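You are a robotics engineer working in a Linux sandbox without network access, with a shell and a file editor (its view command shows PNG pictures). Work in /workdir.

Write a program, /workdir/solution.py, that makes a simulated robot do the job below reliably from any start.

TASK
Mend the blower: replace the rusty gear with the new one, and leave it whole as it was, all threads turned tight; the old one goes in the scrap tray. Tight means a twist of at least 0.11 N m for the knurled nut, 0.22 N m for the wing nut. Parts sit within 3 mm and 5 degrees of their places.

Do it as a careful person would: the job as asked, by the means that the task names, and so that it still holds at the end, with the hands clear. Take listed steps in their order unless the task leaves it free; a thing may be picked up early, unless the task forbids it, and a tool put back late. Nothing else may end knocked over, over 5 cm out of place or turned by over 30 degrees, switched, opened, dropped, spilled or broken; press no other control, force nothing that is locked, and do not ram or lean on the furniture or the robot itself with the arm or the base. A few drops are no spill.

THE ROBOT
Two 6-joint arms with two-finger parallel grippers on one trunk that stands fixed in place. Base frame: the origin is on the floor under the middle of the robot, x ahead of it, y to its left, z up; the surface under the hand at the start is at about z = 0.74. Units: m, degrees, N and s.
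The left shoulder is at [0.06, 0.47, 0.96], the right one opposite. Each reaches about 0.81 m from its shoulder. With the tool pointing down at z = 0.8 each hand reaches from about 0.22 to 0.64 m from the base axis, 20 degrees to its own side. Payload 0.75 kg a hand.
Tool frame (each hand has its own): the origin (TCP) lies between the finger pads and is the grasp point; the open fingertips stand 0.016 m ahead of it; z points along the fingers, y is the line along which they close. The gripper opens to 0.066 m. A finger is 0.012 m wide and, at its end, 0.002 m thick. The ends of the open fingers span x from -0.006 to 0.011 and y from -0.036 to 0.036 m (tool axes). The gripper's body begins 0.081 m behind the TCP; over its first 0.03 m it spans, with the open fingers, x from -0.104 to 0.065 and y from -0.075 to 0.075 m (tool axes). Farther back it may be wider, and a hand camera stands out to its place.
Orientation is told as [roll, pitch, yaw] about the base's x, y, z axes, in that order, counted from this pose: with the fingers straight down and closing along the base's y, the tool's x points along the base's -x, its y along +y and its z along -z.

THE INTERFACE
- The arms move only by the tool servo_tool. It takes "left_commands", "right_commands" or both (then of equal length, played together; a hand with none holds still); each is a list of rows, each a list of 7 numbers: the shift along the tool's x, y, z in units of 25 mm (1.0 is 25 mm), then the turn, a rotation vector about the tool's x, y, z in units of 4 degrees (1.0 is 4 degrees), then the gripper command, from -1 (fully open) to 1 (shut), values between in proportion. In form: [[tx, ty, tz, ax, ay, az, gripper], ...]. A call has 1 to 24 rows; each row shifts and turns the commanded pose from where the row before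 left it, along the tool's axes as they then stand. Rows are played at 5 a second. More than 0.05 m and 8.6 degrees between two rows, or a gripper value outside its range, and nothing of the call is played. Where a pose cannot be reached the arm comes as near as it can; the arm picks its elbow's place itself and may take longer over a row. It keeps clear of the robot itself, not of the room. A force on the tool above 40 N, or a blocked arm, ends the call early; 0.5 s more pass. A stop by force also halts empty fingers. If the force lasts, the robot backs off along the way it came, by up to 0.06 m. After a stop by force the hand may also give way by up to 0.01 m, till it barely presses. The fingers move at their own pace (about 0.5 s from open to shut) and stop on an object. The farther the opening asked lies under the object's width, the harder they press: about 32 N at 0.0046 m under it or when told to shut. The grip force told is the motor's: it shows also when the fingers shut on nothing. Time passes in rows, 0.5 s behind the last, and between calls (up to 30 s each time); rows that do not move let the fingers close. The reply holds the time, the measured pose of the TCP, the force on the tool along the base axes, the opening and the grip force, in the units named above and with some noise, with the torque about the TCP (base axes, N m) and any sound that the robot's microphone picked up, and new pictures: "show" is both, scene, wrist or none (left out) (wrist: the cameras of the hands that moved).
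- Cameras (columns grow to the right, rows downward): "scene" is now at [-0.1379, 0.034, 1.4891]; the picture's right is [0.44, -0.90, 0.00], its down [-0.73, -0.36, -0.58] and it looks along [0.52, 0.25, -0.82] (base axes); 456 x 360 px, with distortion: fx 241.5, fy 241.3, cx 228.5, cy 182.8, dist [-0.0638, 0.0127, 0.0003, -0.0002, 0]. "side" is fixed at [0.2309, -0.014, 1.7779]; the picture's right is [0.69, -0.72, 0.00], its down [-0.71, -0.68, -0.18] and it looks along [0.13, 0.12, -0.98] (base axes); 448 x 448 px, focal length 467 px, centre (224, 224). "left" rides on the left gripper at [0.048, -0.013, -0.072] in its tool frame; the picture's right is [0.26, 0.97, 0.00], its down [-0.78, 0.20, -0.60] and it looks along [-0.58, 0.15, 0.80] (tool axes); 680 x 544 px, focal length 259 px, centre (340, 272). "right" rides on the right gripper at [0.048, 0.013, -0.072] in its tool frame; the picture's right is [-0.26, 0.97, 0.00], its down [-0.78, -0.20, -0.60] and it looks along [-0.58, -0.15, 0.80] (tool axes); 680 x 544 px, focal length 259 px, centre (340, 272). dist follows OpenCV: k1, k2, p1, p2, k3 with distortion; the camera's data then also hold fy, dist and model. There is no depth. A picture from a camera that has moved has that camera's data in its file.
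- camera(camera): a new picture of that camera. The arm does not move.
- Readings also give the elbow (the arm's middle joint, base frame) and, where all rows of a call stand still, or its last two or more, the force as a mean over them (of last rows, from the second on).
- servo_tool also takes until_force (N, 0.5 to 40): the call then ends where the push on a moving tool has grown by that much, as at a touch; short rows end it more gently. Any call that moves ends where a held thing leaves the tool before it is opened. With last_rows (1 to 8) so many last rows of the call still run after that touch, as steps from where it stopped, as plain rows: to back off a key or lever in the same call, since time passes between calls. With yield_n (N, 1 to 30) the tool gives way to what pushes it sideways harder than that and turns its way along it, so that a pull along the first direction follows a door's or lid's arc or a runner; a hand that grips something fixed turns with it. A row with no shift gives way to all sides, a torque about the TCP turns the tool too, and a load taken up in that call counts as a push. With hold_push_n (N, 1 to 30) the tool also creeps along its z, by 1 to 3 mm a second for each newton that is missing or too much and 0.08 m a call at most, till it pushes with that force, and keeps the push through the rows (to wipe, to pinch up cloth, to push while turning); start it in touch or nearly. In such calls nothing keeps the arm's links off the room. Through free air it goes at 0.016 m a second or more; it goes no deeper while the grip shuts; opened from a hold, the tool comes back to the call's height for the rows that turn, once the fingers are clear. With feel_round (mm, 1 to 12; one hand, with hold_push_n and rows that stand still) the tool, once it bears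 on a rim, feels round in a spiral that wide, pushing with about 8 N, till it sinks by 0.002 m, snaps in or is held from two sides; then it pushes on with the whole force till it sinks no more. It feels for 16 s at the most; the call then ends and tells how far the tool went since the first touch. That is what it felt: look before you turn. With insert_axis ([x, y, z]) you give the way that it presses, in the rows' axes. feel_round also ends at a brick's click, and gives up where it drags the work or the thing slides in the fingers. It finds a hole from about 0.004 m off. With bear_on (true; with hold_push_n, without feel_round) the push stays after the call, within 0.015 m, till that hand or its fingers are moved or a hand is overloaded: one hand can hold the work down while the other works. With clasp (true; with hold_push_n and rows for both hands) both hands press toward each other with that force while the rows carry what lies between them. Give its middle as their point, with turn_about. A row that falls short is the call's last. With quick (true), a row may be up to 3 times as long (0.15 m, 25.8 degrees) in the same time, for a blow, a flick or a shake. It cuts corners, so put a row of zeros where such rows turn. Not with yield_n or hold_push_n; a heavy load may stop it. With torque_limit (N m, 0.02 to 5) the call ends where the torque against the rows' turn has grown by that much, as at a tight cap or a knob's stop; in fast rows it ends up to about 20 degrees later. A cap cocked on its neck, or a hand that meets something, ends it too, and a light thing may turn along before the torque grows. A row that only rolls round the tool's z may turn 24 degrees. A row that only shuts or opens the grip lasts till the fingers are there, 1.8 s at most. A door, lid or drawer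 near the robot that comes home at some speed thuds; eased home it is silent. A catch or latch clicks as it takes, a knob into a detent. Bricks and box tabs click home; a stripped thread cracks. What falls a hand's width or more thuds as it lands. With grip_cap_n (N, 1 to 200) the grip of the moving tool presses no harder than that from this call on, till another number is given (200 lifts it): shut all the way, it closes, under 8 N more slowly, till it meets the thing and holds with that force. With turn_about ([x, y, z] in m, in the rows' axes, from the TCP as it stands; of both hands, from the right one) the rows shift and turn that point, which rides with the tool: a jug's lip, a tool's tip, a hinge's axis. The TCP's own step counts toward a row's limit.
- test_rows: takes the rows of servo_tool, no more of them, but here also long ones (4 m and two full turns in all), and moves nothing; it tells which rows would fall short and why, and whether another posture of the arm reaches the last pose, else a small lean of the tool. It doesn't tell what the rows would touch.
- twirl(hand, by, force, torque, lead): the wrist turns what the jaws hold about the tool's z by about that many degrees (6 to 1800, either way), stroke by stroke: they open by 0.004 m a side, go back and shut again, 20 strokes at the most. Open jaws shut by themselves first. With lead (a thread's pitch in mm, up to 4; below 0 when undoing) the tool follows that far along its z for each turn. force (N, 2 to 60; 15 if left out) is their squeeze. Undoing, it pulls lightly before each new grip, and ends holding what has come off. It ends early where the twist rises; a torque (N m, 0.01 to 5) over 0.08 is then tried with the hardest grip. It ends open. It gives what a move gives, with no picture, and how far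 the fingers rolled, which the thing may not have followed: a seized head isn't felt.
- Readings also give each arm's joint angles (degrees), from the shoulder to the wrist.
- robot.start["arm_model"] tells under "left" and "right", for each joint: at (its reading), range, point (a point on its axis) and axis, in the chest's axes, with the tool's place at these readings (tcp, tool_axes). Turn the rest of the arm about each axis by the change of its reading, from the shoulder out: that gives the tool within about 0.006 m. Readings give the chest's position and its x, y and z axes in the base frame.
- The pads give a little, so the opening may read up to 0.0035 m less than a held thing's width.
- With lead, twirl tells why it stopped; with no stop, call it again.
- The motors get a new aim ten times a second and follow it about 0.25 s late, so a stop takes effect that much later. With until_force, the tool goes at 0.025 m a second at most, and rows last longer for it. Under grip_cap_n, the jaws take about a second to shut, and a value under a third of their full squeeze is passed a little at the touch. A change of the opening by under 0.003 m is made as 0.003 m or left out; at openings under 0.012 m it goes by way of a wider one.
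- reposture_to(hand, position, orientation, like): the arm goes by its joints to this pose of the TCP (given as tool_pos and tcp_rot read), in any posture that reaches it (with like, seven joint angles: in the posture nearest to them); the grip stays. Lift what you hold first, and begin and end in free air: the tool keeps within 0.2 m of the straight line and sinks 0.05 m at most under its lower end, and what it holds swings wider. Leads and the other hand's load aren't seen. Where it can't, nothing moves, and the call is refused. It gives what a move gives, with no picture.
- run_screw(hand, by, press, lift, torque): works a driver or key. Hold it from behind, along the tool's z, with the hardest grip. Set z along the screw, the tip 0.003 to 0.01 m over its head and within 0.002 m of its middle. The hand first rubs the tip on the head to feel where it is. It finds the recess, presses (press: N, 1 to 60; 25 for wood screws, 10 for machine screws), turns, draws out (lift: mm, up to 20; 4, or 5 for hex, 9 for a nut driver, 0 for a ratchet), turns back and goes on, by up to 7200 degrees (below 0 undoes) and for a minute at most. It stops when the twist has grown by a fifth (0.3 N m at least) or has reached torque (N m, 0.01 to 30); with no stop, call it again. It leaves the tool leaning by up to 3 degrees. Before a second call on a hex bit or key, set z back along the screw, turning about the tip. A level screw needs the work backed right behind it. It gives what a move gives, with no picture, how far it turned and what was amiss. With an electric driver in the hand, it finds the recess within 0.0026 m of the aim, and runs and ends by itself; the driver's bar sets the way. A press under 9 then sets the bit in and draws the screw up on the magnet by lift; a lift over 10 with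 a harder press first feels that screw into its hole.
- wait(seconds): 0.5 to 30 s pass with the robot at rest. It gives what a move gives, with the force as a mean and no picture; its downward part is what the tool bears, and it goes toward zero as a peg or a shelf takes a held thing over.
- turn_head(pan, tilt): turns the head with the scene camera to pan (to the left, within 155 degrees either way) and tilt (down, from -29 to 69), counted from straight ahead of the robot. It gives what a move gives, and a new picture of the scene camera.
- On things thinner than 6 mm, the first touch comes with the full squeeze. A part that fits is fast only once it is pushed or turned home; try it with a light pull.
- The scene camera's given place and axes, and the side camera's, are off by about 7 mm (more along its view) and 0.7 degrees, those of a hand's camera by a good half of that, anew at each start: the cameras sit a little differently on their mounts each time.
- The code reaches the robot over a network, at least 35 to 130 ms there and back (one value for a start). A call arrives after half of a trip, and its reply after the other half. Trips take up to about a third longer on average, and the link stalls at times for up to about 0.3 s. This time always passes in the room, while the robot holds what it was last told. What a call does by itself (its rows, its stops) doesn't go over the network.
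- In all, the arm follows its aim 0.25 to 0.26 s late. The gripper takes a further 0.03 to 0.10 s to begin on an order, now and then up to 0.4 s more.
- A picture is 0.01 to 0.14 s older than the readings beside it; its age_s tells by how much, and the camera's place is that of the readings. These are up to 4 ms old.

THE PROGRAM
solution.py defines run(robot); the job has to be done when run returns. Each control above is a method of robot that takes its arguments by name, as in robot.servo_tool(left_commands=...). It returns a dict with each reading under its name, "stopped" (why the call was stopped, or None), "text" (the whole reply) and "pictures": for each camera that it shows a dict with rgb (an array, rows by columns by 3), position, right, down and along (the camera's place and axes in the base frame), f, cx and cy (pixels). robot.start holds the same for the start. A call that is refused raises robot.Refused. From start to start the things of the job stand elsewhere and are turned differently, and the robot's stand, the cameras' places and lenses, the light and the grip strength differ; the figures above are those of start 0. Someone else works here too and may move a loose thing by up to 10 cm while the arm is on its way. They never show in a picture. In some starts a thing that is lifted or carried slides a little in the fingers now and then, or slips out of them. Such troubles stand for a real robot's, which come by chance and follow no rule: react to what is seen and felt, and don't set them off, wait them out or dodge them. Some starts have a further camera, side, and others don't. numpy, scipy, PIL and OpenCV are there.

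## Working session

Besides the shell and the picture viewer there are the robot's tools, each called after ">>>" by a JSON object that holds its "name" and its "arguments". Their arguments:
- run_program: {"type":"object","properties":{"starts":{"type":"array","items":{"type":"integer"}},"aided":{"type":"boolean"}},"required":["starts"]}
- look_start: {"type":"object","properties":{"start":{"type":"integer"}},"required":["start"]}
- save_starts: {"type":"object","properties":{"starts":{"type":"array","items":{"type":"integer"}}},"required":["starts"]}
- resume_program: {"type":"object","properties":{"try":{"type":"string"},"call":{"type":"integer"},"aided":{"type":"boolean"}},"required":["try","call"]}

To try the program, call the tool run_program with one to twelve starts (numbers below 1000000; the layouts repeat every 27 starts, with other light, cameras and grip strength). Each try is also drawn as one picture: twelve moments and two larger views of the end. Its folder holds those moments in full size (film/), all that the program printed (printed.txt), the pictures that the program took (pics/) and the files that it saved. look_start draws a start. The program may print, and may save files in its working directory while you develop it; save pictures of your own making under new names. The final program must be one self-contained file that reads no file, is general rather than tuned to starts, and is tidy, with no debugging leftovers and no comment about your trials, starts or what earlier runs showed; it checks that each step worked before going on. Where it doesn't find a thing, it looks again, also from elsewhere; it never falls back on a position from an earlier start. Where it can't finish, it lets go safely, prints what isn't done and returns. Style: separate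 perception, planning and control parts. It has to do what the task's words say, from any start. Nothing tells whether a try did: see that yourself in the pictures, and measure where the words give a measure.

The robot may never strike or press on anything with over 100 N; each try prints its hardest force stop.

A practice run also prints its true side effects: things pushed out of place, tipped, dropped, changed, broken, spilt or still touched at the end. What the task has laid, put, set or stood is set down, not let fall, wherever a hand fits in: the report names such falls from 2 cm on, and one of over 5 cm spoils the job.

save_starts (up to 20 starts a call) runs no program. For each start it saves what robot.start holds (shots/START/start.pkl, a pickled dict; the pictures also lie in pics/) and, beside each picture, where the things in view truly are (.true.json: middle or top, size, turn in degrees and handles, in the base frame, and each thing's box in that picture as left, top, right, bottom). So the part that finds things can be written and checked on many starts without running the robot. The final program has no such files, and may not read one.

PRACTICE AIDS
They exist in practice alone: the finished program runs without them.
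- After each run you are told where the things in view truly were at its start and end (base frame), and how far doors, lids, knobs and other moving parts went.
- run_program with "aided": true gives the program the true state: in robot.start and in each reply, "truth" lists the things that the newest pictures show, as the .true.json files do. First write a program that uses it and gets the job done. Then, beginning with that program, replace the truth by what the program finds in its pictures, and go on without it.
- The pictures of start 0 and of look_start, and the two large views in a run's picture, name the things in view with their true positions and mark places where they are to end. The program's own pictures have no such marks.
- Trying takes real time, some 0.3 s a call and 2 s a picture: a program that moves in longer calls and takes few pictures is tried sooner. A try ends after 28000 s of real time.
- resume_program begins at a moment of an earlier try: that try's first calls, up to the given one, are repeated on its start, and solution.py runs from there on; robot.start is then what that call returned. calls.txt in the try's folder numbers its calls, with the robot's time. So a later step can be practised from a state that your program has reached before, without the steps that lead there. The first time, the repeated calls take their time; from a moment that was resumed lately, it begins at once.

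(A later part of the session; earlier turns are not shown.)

```bash
cd /workdir && ls && cat tools/mk.sh && wc -l src/* && cat dev/h.py && cat dev/full.py
```

```text
dev
old
out
pics
runs
shots
solution.py
src
start0
tools
#!/bin/bash
cd /workdir; cat src/*.py "$@" > solution.py; python -c "import ast;ast.parse(open('solution.py').read())"; wc -l solution.py
   108 src/00_head.py
   131 src/10_shape.py
   134 src/15_parts.py
   262 src/20_percept.py
   159 src/30_kin.py
   340 src/35_world.py
   226 src/40_plan.py
   218 src/50_control.py
   499 src/55_skills.py
   164 src/57_nuts.py
   115 src/60_job.py
  2356 total


# ---- development harness ----
import pickle, time, os, traceback
np.set_printoptions(precision=2, suppress=True, linewidth=200)
import builtins
TRACE = open('trace.txt', 'w'); PLAYS = []
def print(*a, **k):
    builtins.print(*a, file=TRACE, flush=True)
    if a and str(a[0]).startswith(('Trouble', 'Not done', 'Traceback', 'RESULT')): builtins.print(*a)
LOG, DEV = [], dict(calls=0, f=None, quiet=False, truth=None)
class Proxy:
    def __init__(s, robot): s._r = robot; s.start = robot.start; s.Refused = robot.Refused; s.last = robot.start
    def __getattr__(s, name):
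        def call(**kw):
            DEV['calls'] += 1
            r = getattr(s._r, name)(**kw); s.last = r if 'time_s' in r else s.last
            if r.get('truth') is not None and name == 'camera': DEV['truth'] = r['truth']
            if name == 'servo_tool':
                ex = [l for l in r['text'].split('\n') if not l.startswith(('left_', 'right_', 'chest', 'head', 'time', 'ok')) and l.strip()]
                ex = [l for l in ex if not l.startswith(('left joints', 'right joints', 'stops so far', 'stopped in'))]
                if r['stopped'] or ex: print('   [%d]' % DEV['calls'], (r['stopped'] or '')[:110], ex)
            return r
        return call
def hframe(f, T): return difference(inverse(f.arm.calibration.housing) @ T, np.eye(4))
def where(f):
    A = f.arm
    return 'tool %s sw %.0f lean %.1f op %.1f push %.1f Tz %.2f' % (hframe(f, A.tool)[:3].round(1), A.swivel, 180 - tilt_of(A.tool), A.opening, A.push, A.torque[2])
def truth(name):
    t = DEV['truth']; t = t if isinstance(t, list) else (t or {}).get('things', [])
    return [(x.get('centre'), x.get('yaw'), x.get('tilt'), x.get('foot_top_z')) for x in t if x['name'] == name]
def wrap_method(cls, name, after=None, before=None):
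    old = getattr(cls, name)
    def new(self, *a, **k):
        if before: before(self, *a, **k)
        t = time.process_time(); r = old(self, *a, **k)
        if after: after(self, r, time.process_time() - t, *a, **k)
        return r
    setattr(cls, name, new)
def log_view(v):
    c = v.calibration
    ok, jpg = cv2.imencode('.png', v.picture.rgb.astype(np.uint8))
    v.index = len(LOG)
    LOG.append(dict(call=DEV['calls'], png=jpg, lens=(v.picture.focal, v.picture.centre), side=v.arm.side, housing=v.housing, tool=v.tool, base=v.base, opening=v.opening, truth=DEV['truth'],
                    parts={k: v.carrier(p) @ p.place for k, p in DEV['f'].parts.items() if p.place is not None}, tipped=[k for k, p in DEV['f'].parts.items() if p.tipped], held=[k for k, p in DEV['f'].parts.items() if p.holder]))
def relog(v):
    e = LOG[v.index]; e.update(housing=v.housing, tool=v.tool, base=v.base, parts={k: v.carrier(p) @ p.place for k, p in DEV['f'].parts.items() if p.place is not None})
wrap_method(View, '__init__', lambda v, r, t, *a: log_view(v))
def a_fit_housing(v, fit, t, doubt):
    d = difference(fit.pose, v.housing); R = v.housing[:3, :3].T
    print('   #%d housing doubt %g sup %.2f len %d' % (v.index, doubt, fit.support, fit.length), (R @ d[:3]).round(1), (R @ d[3:]).round(1), 'cpu %.1f' % t)
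wrap_method(View, 'fit_housing', a_fit_housing)
wrap_method(View, 'sight_housing', lambda v, r, t: relog(v))
def a_fit_part(v, fit, t, part, guess, prior): DEV.setdefault('fits', []).append(fit)
wrap_method(View, 'fit_part', a_fit_part)
def b_sight(v, part, *a, **k): DEV['fits'] = []; DEV['was'] = v.carrier(part) @ part.place
def a_sight(v, r, t, part, *a, **k):
    relog(v); fit = max(DEV['fits'], key=lambda fit: fit.length * fit.support)
    d = difference(fit.pose, DEV['was']); R = fit.pose[:3, :3].T; h = inverse(v.housing) @ fit.pose
    print('   #%d %s%s%s sup %.2f len %d col %.2f d' % (v.index, part.name, ' (held)' if part.holder else '', '' if r else ' REJECTED', fit.support, fit.length, v.match(part, [fit.pose], np.zeros((1, 3)))[0]), (R @ d[:3]).round(1), (R @ d[3:]).round(1), 'at', h[:3, 3].round(1), 'yaw %.1f tilt %.1f' % (yaw_of(h), tilt_of(h)))
wrap_method(View, 'best_fit', a_sight, b_sight)
wrap_method(View, 'search', lambda v, r, t, part, *a: (relog(v), print('   #%d search' % v.index, part.name, r, '%.2f' % DEV['score'], part.place[:2, 3] if r else '', 'cpu %.1f' % t)))
_best_match = best_match
def best_match(*a, **k):
    r = _best_match(*a, **k); DEV['score'] = r[0]; return r
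def a_move(name):
    def after(A, r, t, target, *a, **k):
        n = DEV['calls'] - DEV['c0'][name]
        if A.calibration is not None and not DEV['quiet']: print('    %s %s n=%d miss' % (name, r, n), A.miss(target)[[0, 1, 2, 5]].round(1), where(DEV['f']))
    def before(A, *a, **k): DEV.setdefault('c0', {})[name] = DEV['calls']
    wrap_method(Arm, name, after, before)
for n in ('lower', 'settle'): a_move(n)
wrap_method(Arm, 'lift', lambda A, r, t, *a, **k: print('    lift', r, where(DEV['f'])))
def announce(cls, name):
    wrap_method(cls, name, before=lambda f, *a, **k: print(' %s' % name, *[getattr(x, 'name', getattr(x, 'side', x)) for x in a if not isinstance(x, np.ndarray)], '[call %d t %.0f]' % (DEV['calls'], f.robot.last['time_s'])))
for n in ('calibrate', 'find', 'grasp', 'park', 'put_on', 'pass_gate', 'recover', 'find_fallen', 'pinch', 'set_down'): announce(Fitter, n)
for n in ('start_nut', 'screw_down', 'unscrew', 'tighten'): announce(NutFitter, n)
wrap_method(NutFitter, 'turn_nut', lambda f, r, t, nut, *a, **k: print('  unwound %.0f' % nut.unwound, where(f), 'z %.1f' % hframe(f, f.frame(nut))[2]))
wrap_method(Arm, 'grip', lambda A, r, t, gap: gap == 0 and print('    grip %.1f sq %.1f' % (A.opening, A.squeeze)))
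def near_truth(part, frame):
    c = apply(frame, part.middle); t = sorted(truth('wing nut' if 'wing' in part.name else part.name), key=lambda x: norm(np.array(x[0]) * 1000 - c))
    return 'true: off %s tilt %s' % ((np.array(t[0][0]) * 1000 - c).round(), t[0][2]) if t else 'no truth'
def a_rfit(R, r, t, frame): DEV['rfits'].append(r)
wrap_method(Recogniser, 'fit', a_rfit)
def a_rec(R, r, t, point):
    for v, _ in R.views: relog(v)
    if not DEV['rfits']: return print('   recognise: nothing')
    s, frame, good = max(DEV['rfits'], key=lambda fit: fit[0])
    print('   #%d recognise' % R.views[1][0].index, R.part.name, r, 'score %.1f tilt %.0f at' % (s, tilt_of(frame)), apply(frame, R.part.middle).round(), near_truth(R.part, frame), 'cpu %.0f' % t)
wrap_method(Recogniser, 'recognise', a_rec, lambda R, point: DEV.update(rfits=[]))
_choose_pinch = choose_pinch
def choose_pinch(arm, part, obstacles, tried):
    p = _choose_pinch(arm, part, obstacles, tried)
    if p:
        place = inverse(p.tool) @ part.place; T = stance(part, place)
        print('   plan point', p.point.round(), 'gap %d lean %d put %d resid %d q' % (p.gap, 180 - tilt_of(p.tool), 180 - tilt_of(T), tilt_of(T @ place)), arm.joints_for(p.tool).round())
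    return p
wrap_method(Fitter, 'let_go', before=lambda f, on_pins=False: f.held.tipped and print('   letting go tilt %.0f' % tilt_of(f.frame(f.held)), where(f), near_truth(f.held, f.frame(f.held))))
def flush():
    pickle.dump(LOG, open('log.pkl', 'wb')); pickle.dump(PLAYS, open('plays.pkl', 'wb'))
def save(f, name):
    d = dict(calls=DEV['calls'], model=f.robot.start['arm_model'], chest=f.robot.start['chest position'], housing=f.housing, arm=f.arm and f.arm.side, table=(f.table.bare, f.table.leaflet),
             arms={A.side: dict(aim=A.aim, known=A.aim_known, gap=A.gap, senses=A.senses, cal=A.calibration and {k: v for k, v in A.calibration.__dict__.items() if k != 'chain'}) for A in f.arms},
             parts={k: (p.place, p.mounted, p.holder and p.holder.side) for k, p in f.parts.items()}, unwound={k: p.unwound for k, p in f.parts.items()}, tipped={k: (p.tipped, p.width) for k, p in f.parts.items()}, left=DEV.get('job') and len(DEV['job'].steps), fallen=[k for k, p in f.parts.items() if p is f.fallen], extra={k: v for k, v in f.__dict__.items() if isinstance(v, (int, float))})
    pickle.dump(d, open(name + '.state', 'wb')); print('SAVED', name, 'call', DEV['calls'], 't', f.robot.last['time_s'])
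def make(robot, state=None):
    R = Proxy(robot)
    if state:
        d = pickle.load(open(state, 'rb')); R.start = dict(R.start); R.start['arm_model'] = d['model']; R.start['chest position'] = d['chest']; DEV['calls'] = d['calls']
    job = DEV['job'] = Job(R); DEV['f'] = f = job.fitter
    if state:
        arms = {A.side: A for A in f.arms}; f.housing, f.arm = d['housing'], arms.get(d['arm']); f.table.bare, f.table.leaflet = d['table']; f.__dict__.update(d['extra'])
        for s, a in d['arms'].items():
            A = arms[s]; A.aim, A.gap, A.senses, A.aim_known = a['aim'], a['gap'], a['senses'], a.get('known', True)
            if a['cal']: A.calibration = Calibration(A.chain, np.eye(4), np.eye(4)); A.calibration.__dict__.update(a['cal'])
        for k, (place, mounted, holder) in d['parts'].items():
            k = k.split()[0]; p = f.parts[k]; p.unwound = d.get('unwound', {}).get(k, 0); p.place, p.mounted, p.holder = place, mounted, arms.get(holder)
            p.tipped, p.width = d.get('tipped', {}).get(k, (False, p.grip.width if p.grip else 0))
            if holder: arms[holder].load = p
        if d.get('left'): job.steps = job.steps[-d['left']:]
        for k in d.get('fallen', []): f.fallen = f.parts[k]
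    return f
def guarded(body):
    def run(robot):
        try: body(robot)
        except Exception: print(traceback.format_exc()); save(DEV['f'], 'fail')
        flush()
    return run
def trace_steps():
    def before(A, aims, **k): DEV['j0'] = A.joints.copy(); DEV['a0'] = A.aim.copy(); DEV['t0'] = A.tool
    def after(A, r, t, aims, **k):
        print('      n%d daim' % len(aims), (aims[-1] - DEV['a0']).round(2), 'dq', (A.joints - DEV['j0']).round(2), 'lead', (A.aim - A.joints).round(2), 'push %.1f' % A.push)
    wrap_method(Arm, 'play', after, before)
_attempt = Job.attempt
def attempt(job, step):
    if job.steps and step is job.steps[0][1]: save(job.fitter, 's%02d' % (18 - len(job.steps)))
    return _attempt(job, step)
Job.attempt = attempt
def b_recover(f): DEV['n'] = DEV.get('n', 0) + 1; save(f, 't%02d' % DEV['n']); flush()
wrap_method(Fitter, 'recover', before=b_recover)
wrap_method(Fitter, 'survey', lambda f, r, t: print(' survey', f.housing[:2, 3], '%.0f' % yaw_of(f.housing), {k: p.place is not None and p.place[:2, 3] for k, p in f.parts.items() if not p.mounted}, 'cpu %.1f' % t))
def b_play(A, aims, **k): DEV['p0'] = (A.aim.copy(), A.joints.copy())
def a_play(A, r, t, aims, **k):
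    PLAYS.append(dict(call=DEV['calls'], side=A.side, aim0=DEV['p0'][0], q0=DEV['p0'][1], aims=np.array(aims), q=A.joints.copy(), force=A.force, torque=A.torque, ok=r, opt=k, load=A.load and A.load.name,
                      by=[fr.name for fr in traceback.extract_stack(limit=7) if fr.name != 'new']))
wrap_method(Arm, 'play', a_play, b_play)
@guarded
def run(robot):
    f = make(robot); job = DEV['job']
    job.run()
```

```bash
cd /workdir && tools/mk.sh dev/h.py dev/full.py && cp -r src old/src_w14 && python -c "import solution" && rm -f trace.txt
```

```text
2506 solution.py
```

```bash
cd /workdir && cat src/00_head.py src/60_job.py src/57_nuts.py
```

```text
"""Mend the forge blower: strip it down, swap the rusty gear for the new one and build it up again.

Lengths are in millimetres and angles in degrees; a pose is a 4 x 4 matrix.
The parts of this file: geometry, shapes, perception, planning, control, and the job itself.
"""
import math
from collections import namedtuple
from functools import partial
from itertools import product

import cv2
import numpy as np
from scipy.ndimage import distance_transform_edt
from scipy.spatial import ConvexHull
from scipy.spatial.transform import Rotation


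# ======================================================================================
# Geometry
# ======================================================================================

UP = np.array([0.0, 0.0, 1.0])
TOOL_DOWN = np.diag([-1.0, 1.0, -1.0])


def pose(position=(0, 0, 0), rotation=None):
    out = np.eye(4)
    out[:3, 3] = position
    if rotation is not None:
        out[:3, :3] = rotation
    return out


def turn(vector):
    return Rotation.from_rotvec(np.asarray(vector, float), degrees=True).as_matrix()


def turn_vector(rotation):
    return Rotation.from_matrix(rotation[:3, :3]).as_rotvec(degrees=True)


def upright(x, y, z, yaw=0.0):
    return pose((x, y, z), turn((0, 0, yaw)))


def inverse(frame):
    return pose(-frame[:3, :3].T @ frame[:3, 3], frame[:3, :3].T)


def apply(frame, points):
    return np.asarray(points, float) @ frame[:3, :3].T + frame[:3, 3]


def nudged(frame, step):
    """The frame shifted by step[:3] and turned about its own origin by step[3:], in its parent's axes."""
    return pose(frame[:3, 3] + step[:3], turn(step[3:]) @ frame[:3, :3])


def difference(frame, reference):
    """The step that nudges the reference into the frame."""
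    return np.r_[frame[:3, 3] - reference[:3, 3], turn_vector(frame[:3, :3] @ reference[:3, :3].T)]


def yaw_of(frame):
    return math.degrees(math.atan2(frame[1, 0] - frame[0, 1], frame[0, 0] + frame[1, 1]))


def tool_at(position, heading):
    """The pose of a tool that points straight down."""
    return pose(position, turn((0, 0, heading)) @ TOOL_DOWN)


def heading_of(tool):
    return yaw_of(tool[:3, :3] @ TOOL_DOWN)


def raised(frame, height):
    return pose(frame[:3, 3] + UP * height, frame[:3, :3])


def tilt_of(frame):
    return math.degrees(math.acos(np.clip(frame[2, 2], -1, 1)))


def wrap(angle, period=360.0):
    return (angle + period / 2) % period - period / 2


def unit(vectors):
    vectors = np.asarray(vectors, float)
    return vectors / np.maximum(np.linalg.norm(vectors, axis=-1, keepdims=True), 1e-12)


def norm(vector):
    return float(np.linalg.norm(vector))


def ring(radius, count, centre=(0, 0), start=0.0):
    angles = np.radians(start + np.arange(count) * 360.0 / count)
    return np.c_[np.cos(angles), np.sin(angles)] * radius + centre


def rectangle(x0, x1, y0, y1):
    return np.array([[x0, y0], [x1, y0], [x1, y1], [x0, y1]], float)


def at_height(outline, z):
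    return np.c_[outline, np.full(len(outline), float(z))]


# ======================================================================================
# The job
# ======================================================================================

class Job:
    """The steps in their order. Each one starts from whatever state an earlier attempt has left."""

    ATTEMPTS = 8

    def __init__(self, robot):
        self.robot, self.fitter = robot, NutFitter(robot)
        self.parts = parts = self.fitter.parts
        stack = [parts[key] for key in ('knurl', 'crank', 'inner', 'outer', 'bridge', 'wheel')]
        self.steps = [('find the blower', self.fitter.survey)]
        self.steps += [(f'take off the {part.name}', partial(self.strip, part)) for part in stack + [parts['rusty']]]
        self.steps += [(f'put on the {part.name}', partial(self.fasten if part.tight else self.build, part))
                       for part in [parts['new']] + stack[::-1]]
        self.steps += [('check the crank', self.check_crank), ('put the rusty gear in the scrap tray', self.scrap),
                       ('clear the hands', self.fitter.go_home)]

    def arm_for(self, part):
        return choose_arm(self.fitter.arms, self.fitter.housing, part)

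    def strip(self, part):
        fitter, tray = self.fitter, self.parts['tray']
        if not part.mounted:
            return
        fitter.use(self.arm_for(part))
        if part.tight:
            fitter.unscrew(part)
        else:
            fitter.take_off(part)
        fitter.park(self.arm_for(tray) if part is self.parts['rusty'] else None)

    def seated(self, part):
        """Whether a part was last seen well within the distance and the angle allowed from its seat."""
        miss, droop = difference(part.place, part.seat), 0.25 * tilt_of(part.place)
        miss[2] = max(abs(miss[2]) - droop, 0)
        return part.mounted and norm(miss[:3]) < 2.6 and (part.period < 360 or abs(miss[5]) < 3.5)

    def build(self, part):
        fitter, arm = self.fitter, self.arm_for(part)
        if part.mounted and not self.seated(part):
            fitter.use(arm)
            fitter.take_off(part)
            fitter.park()
        if not part.mounted:
            fitting_turn = fitter.square_turn(arm) if part is self.parts['crank'] else 0.0
            fitter.fetch(part, arm)
            fitter.put_on(part, fitting_turn)
        if not self.seated(part):
            raise Trouble(f'the {part.name} is not on its seat')

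    def fasten(self, nut):
        fitter, arm = self.fitter, self.arm_for(nut)
        if nut.mounted:
            fitter.use(arm)
            fitter.free_if_loose(nut)
        if not nut.mounted:
            fitter.fetch(nut, arm)
            fitter.start_nut(nut)
        fitter.screw_down(nut)

    def check_crank(self):
        """Sees to it that the crank points the way it did."""
        fitter, crank = self.fitter, self.parts['crank']
        fitter.use(self.arm_for(crank))
        for _ in range(3):
            if abs(angle := fitter.crank_turn()) < 3:
                return
            fitter.turn_crank(-angle)
        raise Trouble('the crank does not point the way it did')

    def scrap(self):
        fitter, gear, tray = self.fitter, self.parts['rusty'], self.parts['tray']
        fitter.locate(tray, self.arm_for(tray))
        if not lies_in_tray(gear, tray):
            fitter.fetch(gear, fitter.arm, 24)
            if not fitter.find(tray):
                raise Trouble('the scrap tray is gone')
            fitter.set_down(choose_yaw(fitter.arm, gear, raised(tray.place, TRAY_FLOOR), fitter.obstacles()))
        if not (fitter.look_closely(tray, 14) and lies_in_tray(gear, tray) and fitter.look().sight_loose(gear)):
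            raise Trouble('the rusty gear is not in the scrap tray')

    def attempt(self, step):
        """Tries a step until it works. False if it does not."""
        for attempt in range(self.ATTEMPTS):
            try:
                if attempt:
                    self.fitter.recover()
                step()
                return True
            except (Trouble, self.robot.Refused, np.linalg.LinAlgError) as trouble:
                print(f'Trouble: {trouble}.')
        return False

    def give_up(self):
        """Sets down what the hand holds and withdraws it."""
        self.fitter.fallen = None
        if self.fitter.arm:
            self.attempt(self.fitter.recover)
            self.attempt(self.fitter.go_home)

    def run(self):
        while self.steps and self.attempt(self.steps[0][1]):
            print(f'Done: {self.steps.pop(0)[0]}.')
        if self.steps:
            self.give_up()
            print('Not done: ' + '; '.join(name for name, _ in self.steps) + '.')


def run(robot):
    Job(robot).run()


class NutFitter(Fitter):
    """Also runs nuts off and on. A wing nut is turned by its ears, and pinched only where it is nearly loose."""

    EAR_SLACK = {1: 36.0, -1: 50.0}

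    def sight_nut(self, nut):
        """Learns how far up its stud a nut is, and where its ears stand."""
        view, expected = self.watch(), nut.place
        turns = [(0, 0, angle) for angle in range(-90, 90, 6)] if nut.period else [(0, 0, 0)]
        if not view.sight(nut, (0.5, 0.5, 1.0), (0.5, 0.5, 5), (0, 0, 6), turns):
            raise Trouble(f'the {nut.name} is not on its thread')
        seen = nut.place
        height = seen[2, 3] + np.clip((expected[2, 3] - seen[2, 3]) / 2, -0.7, 0.7)
        nut.place = upright(*nut.seat[:2, 3], height, yaw_of(seen))
        nut.unwound += wrap(yaw_of(seen) - yaw_of(expected), 180) if nut.period else 0.0

    def come_to_nut(self, nut):
        self.arm.grip(nut.grip.gap)
        point = apply(self.frame(nut), (0, 0, 50))
        if norm((self.arm.tool[:3, 3] - point)[:2]) > 5:
            self.carry(tool_at(point, self.arm.chain.bearing(point)))
            self.sight_nut(nut)

    def approach_nut(self, nut, sense, pinch):
        """Brings the open fingers round a nut, with the wrist rolled back for a stroke in this sense."""
        arm, start = self.arm, -sense * SWIVEL_LIMIT

        def target(height):
            return arm.chain.reachable(tool_at(apply(self.frame(nut), (0, 0, height)), heading_of(arm.tool)))

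        def astride():
            return start + sense * (sense * (arm.swivel + yaw_of(self.frame(nut)) - heading_of(arm.tool) - start) % 180)

        arm.grip(nut.grip.gap if pinch else 26)
        if nut.period:
            arm.travel(target(48), 12)
            for _ in range(3):
                arm.spin(astride())
                self.sight_nut(nut)
                if abs(wrap(astride() - arm.swivel, 180)) < (6 if pinch else 15):
                    break
        else:
            if tilt_of(inverse(arm.tool) @ target(nut.grip.z)) > 3.5:
                arm.travel(target(nut.grip.z + 15), 5)
            arm.spin(start)
            self.sight_nut(nut)
        if pinch:
            arm.lower(target(nut.grip.z))
            arm.settle(target(nut.grip.z), 0.8, 1.3)
        else:
            arm.travel(target(28), 8)
            arm.settle(target(26), 1.5, 3)
        if norm(arm.miss(target(nut.grip.z if pinch else 26))[:3]) > (3 if pinch else 5):
            raise Trouble(f'the hand did not get down to the {nut.name}')

    def turn_nut(self, nut, swivel, slack=0.0, **options):
        """Rolls the wrist to this swivel; the nut follows after the slack. False if the wrist was stopped."""
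        before = self.arm.swivel
        done = self.arm.spin(swivel, **options)
        angle = math.copysign(max(abs(self.arm.swivel - before) - slack, 0), swivel - before)
        nut.place, nut.unwound = nut.place @ upright(0, 0, angle / 360 * THREAD_PITCH, angle), nut.unwound + angle
        return done

    def stroke(self, nut, sense, pinch, **options):
        """Turns a nut as far as the wrist rolls, counter-clockwise for sense 1. False if the wrist was stopped."""
        self.approach_nut(nut, sense, pinch)
        if pinch:
            self.close_on(nut)
        self.arm.ease()
        ahead = sense * wrap(yaw_of(self.frame(nut)) - heading_of(self.arm.tool), 180)
        return self.turn_nut(nut, sense * SWIVEL_LIMIT, 0 if pinch else self.EAR_SLACK[sense] + ahead, **options)

    def leave_ears(self, sense):
        self.arm.spin(self.arm.swivel - 20 * sense)

    def lift_nut(self, nut):
        """Tries whether the pinched nut comes away with a light pull and without sliding; if not, it is left on its stud."""
        arm, place, tool = self.arm, nut.place, self.arm.tool
        self.take(nut)
        if arm.lift(10, 4, 1.5) and arm.opening > nut.width - 1.2:
            return True
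        self.check_hold()
        arm.lower(tool)
        arm.ease()
        self.release(place, True)
        return False

    def unscrew(self, nut):
        """Ends with the nut in the fingers. One that has jammed or sunk back at the thread's end is first run on a little."""
        jammed = nut.unwound > THREAD_LENGTH
        self.come_to_nut(nut)
        for _ in range(30):
            pinch = not nut.period or nut.unwound > THREAD_LENGTH - 500
            if jammed:
                nut.unwound = min(nut.unwound, THREAD_LENGTH)
                self.stroke(nut, -1, pinch, torque_limit=nut.tight)
            jammed = not self.stroke(nut, 1, pinch, **{'torque_limit': 0.25} if nut.unwound > THREAD_LENGTH - 360 else {})
            if not pinch:
                self.leave_ears(1)
            elif nut.unwound > THREAD_LENGTH + 30 and not jammed:
                if self.lift_nut(nut):
                    return
                jammed = True
        raise Trouble(f'the {nut.name} does not come off')

    def free_if_loose(self, nut):
        """Takes off a nut that has dropped over its stud without catching the thread."""
        self.come_to_nut(nut)
        if nut.place[2, 3] - nut.seat[2, 3] < 2:
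            self.approach_nut(nut, 1, True)
            self.close_on(nut)
            if self.lift_nut(nut):
                self.park()

    def start_nut(self, nut):
        """Sets the held nut on its stud and turns it until it is seen to have gone down the thread."""
        arm, housing = self.arm, self.arm.calibration.housing
        heading = arm.heading_for(apply(housing @ nut.seat, (0, 0, 30)), SWIVEL_LIMIT - 2)
        goal = nut.seat @ upright(0, 0, 0, heading - heading_of(arm.tool) + yaw_of(self.frame(nut)) - yaw_of(housing))
        for offset in SEARCH_OFFSETS[:5]:
            self.come_over(goal)
            self.line_up(goal, nut.gates[0] + 3)
            arm.lower(pose((*offset, 0)) @ self.over_seat(goal, nut.seat[2, 3] + 7), 4, 4, 1.5)
            arm.ease(4)
            turned = arm.spin(-SWIVEL_LIMIT, torque_limit=nut.tight)
            arm.ease()
            self.sight_held(self.watch())
            if turned and self.height(nut) < nut.gates[0] - 2:
                return self.release_on_pins()
            arm.spin(SWIVEL_LIMIT - 2)
        raise Trouble(f'the {nut.name} does not catch its thread')

    def tighten(self, nut):
        """Turns on in small steps until the wrist bears twice the twist that counts as tight, beyond its friction."""
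        arm = self.arm
        while arm.swivel > -SWIVEL_LIMIT:
            self.turn_nut(nut, -arm.chain.roll_sign * arm.aim[5] - 2)
            if arm.torque[2] > 2 * nut.tight + 0.08:
                return True
            if arm.stop:
                break
        return False

    def screw_down(self, nut):
        """Runs a started nut down its thread and tightens it."""
        arm, pinch, idle = self.arm, not nut.period, 0
        self.come_to_nut(nut)
        for _ in range(24):
            left = nut.place[2, 3] - nut.seat[2, 3]
            if (idle := idle + (left < 0.3)) > 6:
                break
            tight = not self.stroke(nut, -1, pinch, rate=8 if left < 2.2 else 24, torque_limit=nut.tight) and self.tighten(nut)
            if not pinch:
                self.leave_ears(-1)
            if tight:
                arm.grip(nut.grip.gap)
                arm.rise(30)
                self.sight_nut(nut)
                if nut.place[2, 3] - nut.seat[2, 3] > 2:
                    raise Trouble(f'the {nut.name} has seized above its seat')
                return
        raise Trouble(f'the {nut.name} does not get tight')
```

>>> {"name": "run_program", "arguments": {"starts": [41,42,45,47,48,50,52,57,59,56,54,61], "aided": true}}

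```text
start 41: the program ran to its end; ended at 1635 s after 1295 calls; force stops 0; side effects: none; picture: runs/067_start41/film.png
truly, at the start (base frame, m): blower housing middle [0.379, 0.092, 0.81], turned -108.0 degrees; new gear middle [0.304, 0.327, 0.757], turned -175.0 degrees; crank wheel middle [0.397, 0.149, 0.836], turned -108.0 degrees; gear bridge middle [0.387, 0.119, 0.83], turned -108.0 degrees; crank middle [0.361, 0.161, 0.886], turned 162.0 degrees; knurled nut middle [0.397, 0.149, 0.879], turned -108.0 degrees; wing nut middle [0.412, 0.193, 0.846], turned -108.0 degrees; wing nut middle [0.363, 0.045, 0.846], turned -108.0 degrees; rusty gear middle [0.385, 0.111, 0.808], turned -108.0 degrees; tray top [0.4, -0.247, 0.744], turned -116.0 degrees; scrap tray middle [0.4, -0.247, 0.754], turned -116.0 degrees; blower leaflet middle [0.648, 0.221, 0.873], turned -94.0 degrees
truly, at the end (base frame, m): blower housing middle [0.379, 0.093, 0.81], turned -108.0 degrees; new gear middle [0.384, 0.111, 0.808], turned -108.0 degrees; crank wheel middle [0.397, 0.15, 0.836], turned -108.0 degrees; gear bridge middle [0.387, 0.12, 0.83], turned -108.0 degrees; crank middle [0.361, 0.161, 0.886], turned 162.0 degrees; knurled nut middle [0.397, 0.15, 0.879], turned -179.0 degrees; wing nut middle [0.412, 0.193, 0.846], turned -78.0 degrees; wing nut middle [0.363, 0.045, 0.846], turned -90.0 degrees; rusty gear middle [0.397, -0.248, 0.76], turned 124.0 degrees; tray top [0.4, -0.247, 0.744], turned -116.0 degrees; scrap tray middle [0.4, -0.247, 0.754], turned -116.0 degrees

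start 42: the program ran to its end; ended at 1967 s after 1672 calls; force stops 0; side effects: none; picture: runs/067_start42/film.png
truly, at the start (base frame, m): blower housing middle [0.407, 0.135, 0.81], turned -137.0 degrees; new gear middle [0.319, 0.45, 0.757], turned 25.0 degrees; crank wheel middle [0.451, 0.176, 0.836], turned -137.0 degrees; gear bridge middle [0.428, 0.154, 0.83], turned -137.0 degrees; crank middle [0.425, 0.204, 0.886], turned 133.0 degrees; knurled nut middle [0.451, 0.176, 0.879], turned -137.0 degrees; wing nut middle [0.484, 0.207, 0.846], turned -137.0 degrees; wing nut middle [0.371, 0.101, 0.846], turned -137.0 degrees; rusty gear middle [0.421, 0.148, 0.808], turned -137.0 degrees; tray top [0.311, -0.13, 0.744], turned -95.0 degrees; scrap tray middle [0.311, -0.13, 0.754], turned -95.0 degrees
truly, at the end (base frame, m): blower housing middle [0.407, 0.135, 0.81], turned -137.0 degrees; new gear middle [0.421, 0.148, 0.808], turned 48.0 degrees; crank wheel middle [0.45, 0.176, 0.836], turned -138.0 degrees; gear bridge middle [0.427, 0.154, 0.83], turned -137.0 degrees; crank middle [0.424, 0.204, 0.886], turned 132.0 degrees; knurled nut middle [0.451, 0.176, 0.879], turned -167.0 degrees; wing nut middle [0.484, 0.208, 0.846], turned 110.0 degrees; wing nut middle [0.37, 0.101, 0.846], turned -85.0 degrees; rusty gear middle [0.311, -0.131, 0.76], turned 129.0 degrees; tray top [0.311, -0.13, 0.744], turned -95.0 degrees
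Trouble: the gear bridge has swung round in the fingers.
Trouble: the hand did not get down to the rusty gear.

start 45: the program ran to its end; ended at 1776 s after 1404 calls; force stops 0; side effects: none; picture: runs/067_start45/film.png
truly, at the start (base frame, m): blower housing middle [0.468, 0.163, 0.81], turned -59.0 degrees; new gear middle [0.354, 0.397, 0.757], turned -22.0 degrees; crank wheel middle [0.437, 0.215, 0.836], turned -59.0 degrees; gear bridge middle [0.454, 0.187, 0.83], turned -59.0 degrees; crank middle [0.405, 0.195, 0.886], turned -149.0 degrees; knurled nut middle [0.437, 0.215, 0.879], turned -59.0 degrees; wing nut middle [0.414, 0.254, 0.846], turned -59.0 degrees; wing nut middle [0.493, 0.12, 0.846], turned -59.0 degrees; rusty gear middle [0.458, 0.18, 0.808], turned -59.0 degrees; tray top [0.336, -0.171, 0.744], turned -125.0 degrees; scrap tray middle [0.336, -0.171, 0.754], turned -125.0 degrees
truly, at the end (base frame, m): blower housing middle [0.468, 0.163, 0.81], turned -59.0 degrees; new gear middle [0.458, 0.18, 0.808], turned -5.0 degrees; crank wheel middle [0.437, 0.215, 0.836], turned -60.0 degrees; gear bridge middle [0.454, 0.188, 0.83], turned -59.0 degrees; crank middle [0.405, 0.196, 0.886], turned -151.0 degrees; knurled nut middle [0.437, 0.215, 0.879], turned -37.0 degrees; wing nut middle [0.414, 0.255, 0.846], turned -72.0 degrees; wing nut middle [0.493, 0.12, 0.846], turned 100.0 degrees; rusty gear middle [0.334, -0.174, 0.76], turned -109.0 degrees; tray top [0.336, -0.171, 0.744], turned -125.0 degrees; scrap tray middle [0.336, -0.171, 0.754], turned -125.0 degrees
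Trouble: the knurled nut is not on its thread.

start 47: the program ran to its end; ended at 1824 s after 1392 calls; force stops 0; side effects: none; picture: runs/067_start47/film.png
truly, at the start (base frame, m): blower housing middle [0.439, 0.092, 0.81], turned -52.0 degrees; new gear middle [0.414, 0.331, 0.757], turned -109.0 degrees; crank wheel middle [0.402, 0.14, 0.836], turned -52.0 degrees; gear bridge middle [0.422, 0.114, 0.83], turned -52.0 degrees; crank middle [0.372, 0.116, 0.886], turned -142.0 degrees; knurled nut middle [0.402, 0.14, 0.879], turned -52.0 degrees; wing nut middle [0.374, 0.176, 0.846], turned -52.0 degrees; wing nut middle [0.47, 0.053, 0.846], turned -52.0 degrees; rusty gear middle [0.427, 0.108, 0.808], turned -52.0 degrees; tray top [0.393, -0.2, 0.744], turned -127.0 degrees; scrap tray middle [0.393, -0.2, 0.754], turned -127.0 degrees; blower leaflet middle [0.733, 0.068, 0.873], turned -96.0 degrees
truly, at the end (base frame, m): blower housing middle [0.439, 0.093, 0.81], turned -52.0 degrees; new gear middle [0.427, 0.108, 0.808], turned -132.0 degrees; crank wheel middle [0.403, 0.14, 0.836], turned -52.0 degrees; gear bridge middle [0.422, 0.114, 0.83], turned -52.0 degrees; crank middle [0.373, 0.116, 0.886], turned -142.0 degrees; knurled nut middle [0.402, 0.14, 0.879], turned -9.0 degrees; wing nut middle [0.374, 0.176, 0.846], turned -80.0 degrees; wing nut middle [0.47, 0.053, 0.846], turned -85.0 degrees; rusty gear middle [0.391, -0.199, 0.76], turned -67.0 degrees; tray top [0.393, -0.2, 0.744], turned -127.0 degrees; scrap tray middle [0.393, -0.2, 0.754], turned -127.0 degrees
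Trouble: the crank wheel is not where it was.

start 48: the program ran to its end; ended at 1799 s after 1416 calls; force stops 0; side effects: none; picture: runs/067_start48/film.png
truly, at the start (base frame, m): blower housing middle [0.425, 0.1, 0.81], turned -103.0 degrees; new gear middle [0.417, 0.307, 0.757], turned -177.0 degrees; crank wheel middle [0.439, 0.158, 0.836], turned -103.0 degrees; gear bridge middle [0.431, 0.127, 0.83], turned -103.0 degrees; crank middle [0.402, 0.167, 0.886], turned 167.0 degrees; knurled nut middle [0.439, 0.158, 0.879], turned -103.0 degrees; wing nut middle [0.449, 0.203, 0.846], turned -103.0 degrees; wing nut middle [0.413, 0.051, 0.846], turned -103.0 degrees; rusty gear middle [0.429, 0.119, 0.808], turned -103.0 degrees; tray top [0.364, -0.233, 0.744], turned -69.0 degrees; scrap tray middle [0.364, -0.233, 0.754], turned -69.0 degrees; blower leaflet middle [0.731, 0.062, 0.873], turned -80.0 degrees
truly, at the end (base frame, m): blower housing middle [0.425, 0.1, 0.81], turned -103.0 degrees; new gear middle [0.429, 0.119, 0.808], turned -103.0 degrees; crank wheel middle [0.439, 0.158, 0.836], turned -105.0 degrees; gear bridge middle [0.432, 0.127, 0.83], turned -103.0 degrees; crank middle [0.402, 0.167, 0.886], turned 165.0 degrees; knurled nut middle [0.439, 0.158, 0.879], turned 159.0 degrees; wing nut middle [0.449, 0.203, 0.846], turned -75.0 degrees; wing nut middle [0.413, 0.051, 0.846], turned -90.0 degrees; rusty gear middle [0.362, -0.235, 0.76], turned 111.0 degrees; tray top [0.364, -0.233, 0.744], turned -69.0 degrees; scrap tray middle [0.364, -0.233, 0.754], turned -69.0 degrees
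Trouble: the left arm was stopped on its way.
Trouble: the inner wing nut slipped out of the fingers.
Trouble: the inner wing nut is not where it was.

start 50: the program ran to its end; ended at 1787 s after 1398 calls; force stops 0; side effects: none; picture: runs/067_start50/film.png
truly, at the start (base frame, m): blower housing middle [0.376, 0.163, 0.81], turned -112.0 degrees; new gear middle [0.282, 0.413, 0.757], turned -76.0 degrees; crank wheel middle [0.398, 0.218, 0.836], turned -112.0 degrees; gear bridge middle [0.386, 0.189, 0.83], turned -112.0 degrees; crank middle [0.362, 0.232, 0.886], turned 158.0 degrees; knurled nut middle [0.398, 0.218, 0.879], turned -112.0 degrees; wing nut middle [0.415, 0.261, 0.846], turned -112.0 degrees; wing nut middle [0.357, 0.116, 0.846], turned -112.0 degrees; rusty gear middle [0.383, 0.181, 0.808], turned -112.0 degrees; tray top [0.354, -0.097, 0.744], turned -110.0 degrees; scrap tray middle [0.354, -0.097, 0.754], turned -110.0 degrees
truly, at the end (base frame, m): blower housing middle [0.376, 0.163, 0.81], turned -111.0 degrees; new gear middle [0.383, 0.181, 0.808], turned -17.0 degrees; crank wheel middle [0.398, 0.218, 0.836], turned -112.0 degrees; gear bridge middle [0.386, 0.189, 0.83], turned -112.0 degrees; crank middle [0.362, 0.232, 0.886], turned 158.0 degrees; knurled nut middle [0.398, 0.218, 0.879], turned -174.0 degrees; wing nut middle [0.414, 0.261, 0.846], turned 107.0 degrees; wing nut middle [0.357, 0.116, 0.846], turned 88.0 degrees; rusty gear middle [0.353, -0.097, 0.76], turned 145.0 degrees; tray top [0.354, -0.097, 0.744], turned -110.0 degrees

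start 52: the program ran to its end; ended at 1699 s after 1412 calls; force stops 0; side effects: none; picture: runs/067_start52/film.png
truly, at the start (base frame, m): blower housing middle [0.456, 0.096, 0.81], turned -99.0 degrees; new gear middle [0.533, 0.342, 0.757], turned -10.0 degrees; crank wheel middle [0.465, 0.156, 0.836], turned -99.0 degrees; gear bridge middle [0.46, 0.124, 0.83], turned -99.0 degrees; crank middle [0.428, 0.162, 0.886], turned 171.0 degrees; knurled nut middle [0.465, 0.156, 0.879], turned -99.0 degrees; wing nut middle [0.473, 0.201, 0.846], turned -99.0 degrees; wing nut middle [0.448, 0.047, 0.846], turned -99.0 degrees; rusty gear middle [0.459, 0.116, 0.808], turned -99.0 degrees; tray top [0.409, -0.222, 0.744], turned -97.0 degrees; scrap tray middle [0.409, -0.222, 0.754], turned -97.0 degrees
truly, at the end (base frame, m): blower housing middle [0.456, 0.097, 0.81], turned -99.0 degrees; new gear middle [0.459, 0.116, 0.808], turned -3.0 degrees; crank wheel middle [0.466, 0.156, 0.836], turned -99.0 degrees; gear bridge middle [0.461, 0.124, 0.83], turned -99.0 degrees; crank middle [0.428, 0.162, 0.886], turned 169.0 degrees; knurled nut middle [0.465, 0.156, 0.879], turned 1.0 degrees; wing nut middle [0.473, 0.201, 0.846], turned 109.0 degrees; wing nut middle [0.448, 0.047, 0.846], turned -99.0 degrees; rusty gear middle [0.408, -0.225, 0.76], turned -162.0 degrees; tray top [0.409, -0.222, 0.744], turned -97.0 degrees; scrap tray middle [0.409, -0.222, 0.754], turned -97.0 degrees
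Trouble: the left arm was stopped on its way.
Trouble: the gear bridge slipped out of the fingers.

start 57: the program ran to its end; ended at 1912 s after 1510 calls; force stops 0; side effects: none; picture: runs/067_start57/film.png
truly, at the start (base frame, m): blower housing middle [0.407, 0.087, 0.81], turned -84.0 degrees; new gear middle [0.577, 0.102, 0.757], turned 12.0 degrees; crank wheel middle [0.4, 0.147, 0.836], turned -84.0 degrees; gear bridge middle [0.404, 0.115, 0.83], turned -84.0 degrees; crank middle [0.363, 0.143, 0.886], turned -174.0 degrees; knurled nut middle [0.401, 0.147, 0.879], turned -84.0 degrees; wing nut middle [0.396, 0.192, 0.846], turned -84.0 degrees; wing nut middle [0.412, 0.037, 0.846], turned -84.0 degrees; rusty gear middle [0.405, 0.106, 0.808], turned -84.0 degrees; tray top [0.363, -0.248, 0.744], turned -99.0 degrees; scrap tray middle [0.363, -0.248, 0.754], turned -99.0 degrees
truly, at the end (base frame, m): blower housing middle [0.407, 0.087, 0.81], turned -84.0 degrees; new gear middle [0.404, 0.106, 0.808], turned 136.0 degrees; crank wheel middle [0.401, 0.146, 0.836], turned -83.0 degrees; gear bridge middle [0.404, 0.114, 0.83], turned -84.0 degrees; crank middle [0.363, 0.142, 0.886], turned -174.0 degrees; knurled nut middle [0.4, 0.147, 0.879], turned 24.0 degrees; wing nut middle [0.395, 0.192, 0.846], turned 97.0 degrees; wing nut middle [0.412, 0.037, 0.846], turned 97.0 degrees; rusty gear middle [0.359, -0.248, 0.76], turned 122.0 degrees; tray top [0.363, -0.248, 0.744], turned -99.0 degrees; scrap tray middle [0.363, -0.248, 0.754], turned -99.0 degrees
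Trouble: the hand did not get down to the new gear.
Trouble: the crank wheel is not where it was.

start 59: the program ran to its end; ended at 1617 s after 1304 calls; force stops 0; side effects: none; picture: runs/067_start59/film.png
truly, at the start (base frame, m): blower housing middle [0.458, 0.094, 0.81], turned -86.0 degrees; new gear middle [0.49, 0.281, 0.757], turned 122.0 degrees; crank wheel middle [0.454, 0.154, 0.836], turned -86.0 degrees; gear bridge middle [0.456, 0.122, 0.83], turned -86.0 degrees; crank middle [0.416, 0.151, 0.886], turned -176.0 degrees; knurled nut middle [0.454, 0.154, 0.879], turned -86.0 degrees; wing nut middle [0.45, 0.2, 0.846], turned -86.0 degrees; wing nut middle [0.461, 0.044, 0.846], turned -86.0 degrees; rusty gear middle [0.456, 0.113, 0.808], turned -86.0 degrees; tray top [0.524, -0.208, 0.744], turned -116.0 degrees; scrap tray middle [0.524, -0.208, 0.754], turned -116.0 degrees
truly, at the end (base frame, m): blower housing middle [0.458, 0.094, 0.81], turned -86.0 degrees; new gear middle [0.456, 0.113, 0.808], turned -131.0 degrees; crank wheel middle [0.454, 0.154, 0.836], turned -86.0 degrees; gear bridge middle [0.456, 0.121, 0.83], turned -86.0 degrees; crank middle [0.416, 0.152, 0.886], turned -178.0 degrees; knurled nut middle [0.454, 0.154, 0.879], turned 23.0 degrees; wing nut middle [0.45, 0.2, 0.846], turned 107.0 degrees; wing nut middle [0.461, 0.044, 0.846], turned 98.0 degrees; rusty gear middle [0.524, -0.211, 0.76], turned 179.0 degrees; tray top [0.524, -0.208, 0.744], turned -116.0 degrees

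start 56: the program ran to its end; ended at 1699 s after 1425 calls; force stops 0; side effects: none; picture: runs/067_start56/film.png
truly, at the start (base frame, m): blower housing middle [0.433, 0.095, 0.81], turned -91.0 degrees; new gear middle [0.288, 0.276, 0.757], turned -43.0 degrees; crank wheel middle [0.433, 0.155, 0.836], turned -91.0 degrees; gear bridge middle [0.433, 0.123, 0.83], turned -91.0 degrees; crank middle [0.395, 0.156, 0.886], turned 179.0 degrees; knurled nut middle [0.433, 0.155, 0.879], turned -91.0 degrees; wing nut middle [0.434, 0.201, 0.846], turned -91.0 degrees; wing nut middle [0.432, 0.045, 0.846], turned -91.0 degrees; rusty gear middle [0.433, 0.115, 0.808], turned -91.0 degrees; tray top [0.359, -0.24, 0.744], turned -87.0 degrees; scrap tray middle [0.359, -0.24, 0.754], turned -87.0 degrees
truly, at the end (base frame, m): blower housing middle [0.433, 0.096, 0.81], turned -91.0 degrees; new gear middle [0.433, 0.115, 0.808], turned -21.0 degrees; crank wheel middle [0.433, 0.156, 0.836], turned -92.0 degrees; gear bridge middle [0.433, 0.123, 0.83], turned -91.0 degrees; crank middle [0.396, 0.157, 0.886], turned 177.0 degrees; knurled nut middle [0.433, 0.155, 0.879], turned -132.0 degrees; wing nut middle [0.434, 0.201, 0.846], turned -72.0 degrees; wing nut middle [0.432, 0.046, 0.846], turned -94.0 degrees; rusty gear middle [0.359, -0.243, 0.76], turned -147.0 degrees; tray top [0.359, -0.24, 0.744], turned -87.0 degrees; scrap tray middle [0.359, -0.24, 0.754], turned -87.0 degrees
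Trouble: the hand did not get down to the new gear.
Trouble: the left arm was stopped on its way.
Trouble: the inner wing nut slipped out of the fingers.

start 54: the program ran to its end; ended at 1731 s after 1432 calls; force stops 0; side effects: none; picture: runs/067_start54/film.png
truly, at the start (base frame, m): blower housing middle [0.465, 0.196, 0.81], turned -62.0 degrees; new gear middle [0.31, 0.41, 0.757], turned -65.0 degrees; crank wheel middle [0.437, 0.249, 0.836], turned -62.0 degrees; gear bridge middle [0.452, 0.221, 0.83], turned -62.0 degrees; crank middle [0.404, 0.231, 0.886], turned -152.0 degrees; knurled nut middle [0.437, 0.249, 0.879], turned -62.0 degrees; wing nut middle [0.416, 0.29, 0.846], turned -62.0 degrees; wing nut middle [0.489, 0.152, 0.846], turned -62.0 degrees; rusty gear middle [0.456, 0.213, 0.808], turned -62.0 degrees; tray top [0.334, -0.068, 0.744], turned -80.0 degrees
truly, at the end (base frame, m): blower housing middle [0.465, 0.196, 0.81], turned -62.0 degrees; new gear middle [0.456, 0.213, 0.808], turned 153.0 degrees; crank wheel middle [0.437, 0.25, 0.836], turned -63.0 degrees; gear bridge middle [0.453, 0.221, 0.83], turned -62.0 degrees; crank middle [0.404, 0.232, 0.886], turned -154.0 degrees; knurled nut middle [0.437, 0.249, 0.88], turned -146.0 degrees; wing nut middle [0.416, 0.29, 0.846], turned -67.0 degrees; wing nut middle [0.489, 0.152, 0.846], turned 106.0 degrees; rusty gear middle [0.334, -0.065, 0.76], turned -140.0 degrees; tray top [0.334, -0.068, 0.744], turned -80.0 degrees
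Trouble: the new gear is not where it was.
Trouble: the new gear has swung round in the fingers.

start 61: the program ran to its end; ended at 1760 s after 1398 calls; force stops 0; side effects: none; picture: runs/067_start61/film.png
truly, at the start (base frame, m): blower housing middle [0.44, 0.034, 0.81], turned -95.0 degrees; new gear middle [0.49, 0.247, 0.757], turned -107.0 degrees; crank wheel middle [0.445, 0.094, 0.836], turned -95.0 degrees; gear bridge middle [0.443, 0.062, 0.83], turned -95.0 degrees; crank middle [0.408, 0.098, 0.886], turned 175.0 degrees; knurled nut middle [0.445, 0.094, 0.879], turned -95.0 degrees; wing nut middle [0.449, 0.14, 0.846], turned -95.0 degrees; wing nut middle [0.436, -0.015, 0.846], turned -95.0 degrees; rusty gear middle [0.442, 0.054, 0.808], turned -95.0 degrees; tray top [0.476, -0.242, 0.744], turned -79.0 degrees; blower leaflet middle [0.708, 0.156, 0.873], turned -81.0 degrees; scrap tray middle [0.476, -0.242, 0.754], turned -79.0 degrees
truly, at the end (base frame, m): blower housing middle [0.44, 0.035, 0.81], turned -95.0 degrees; new gear middle [0.442, 0.054, 0.808], turned -114.0 degrees; crank wheel middle [0.446, 0.094, 0.836], turned -95.0 degrees; gear bridge middle [0.443, 0.062, 0.83], turned -95.0 degrees; crank middle [0.408, 0.098, 0.886], turned 174.0 degrees; knurled nut middle [0.446, 0.094, 0.879], turned 114.0 degrees; wing nut middle [0.449, 0.14, 0.846], turned 100.0 degrees; wing nut middle [0.436, -0.015, 0.846], turned -174.0 degrees; rusty gear middle [0.473, -0.244, 0.76], turned 117.0 degrees; tray top [0.476, -0.242, 0.744], turned -79.0 degrees; scrap tray middle [0.476, -0.242, 0.754], turned -79.0 degrees
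```

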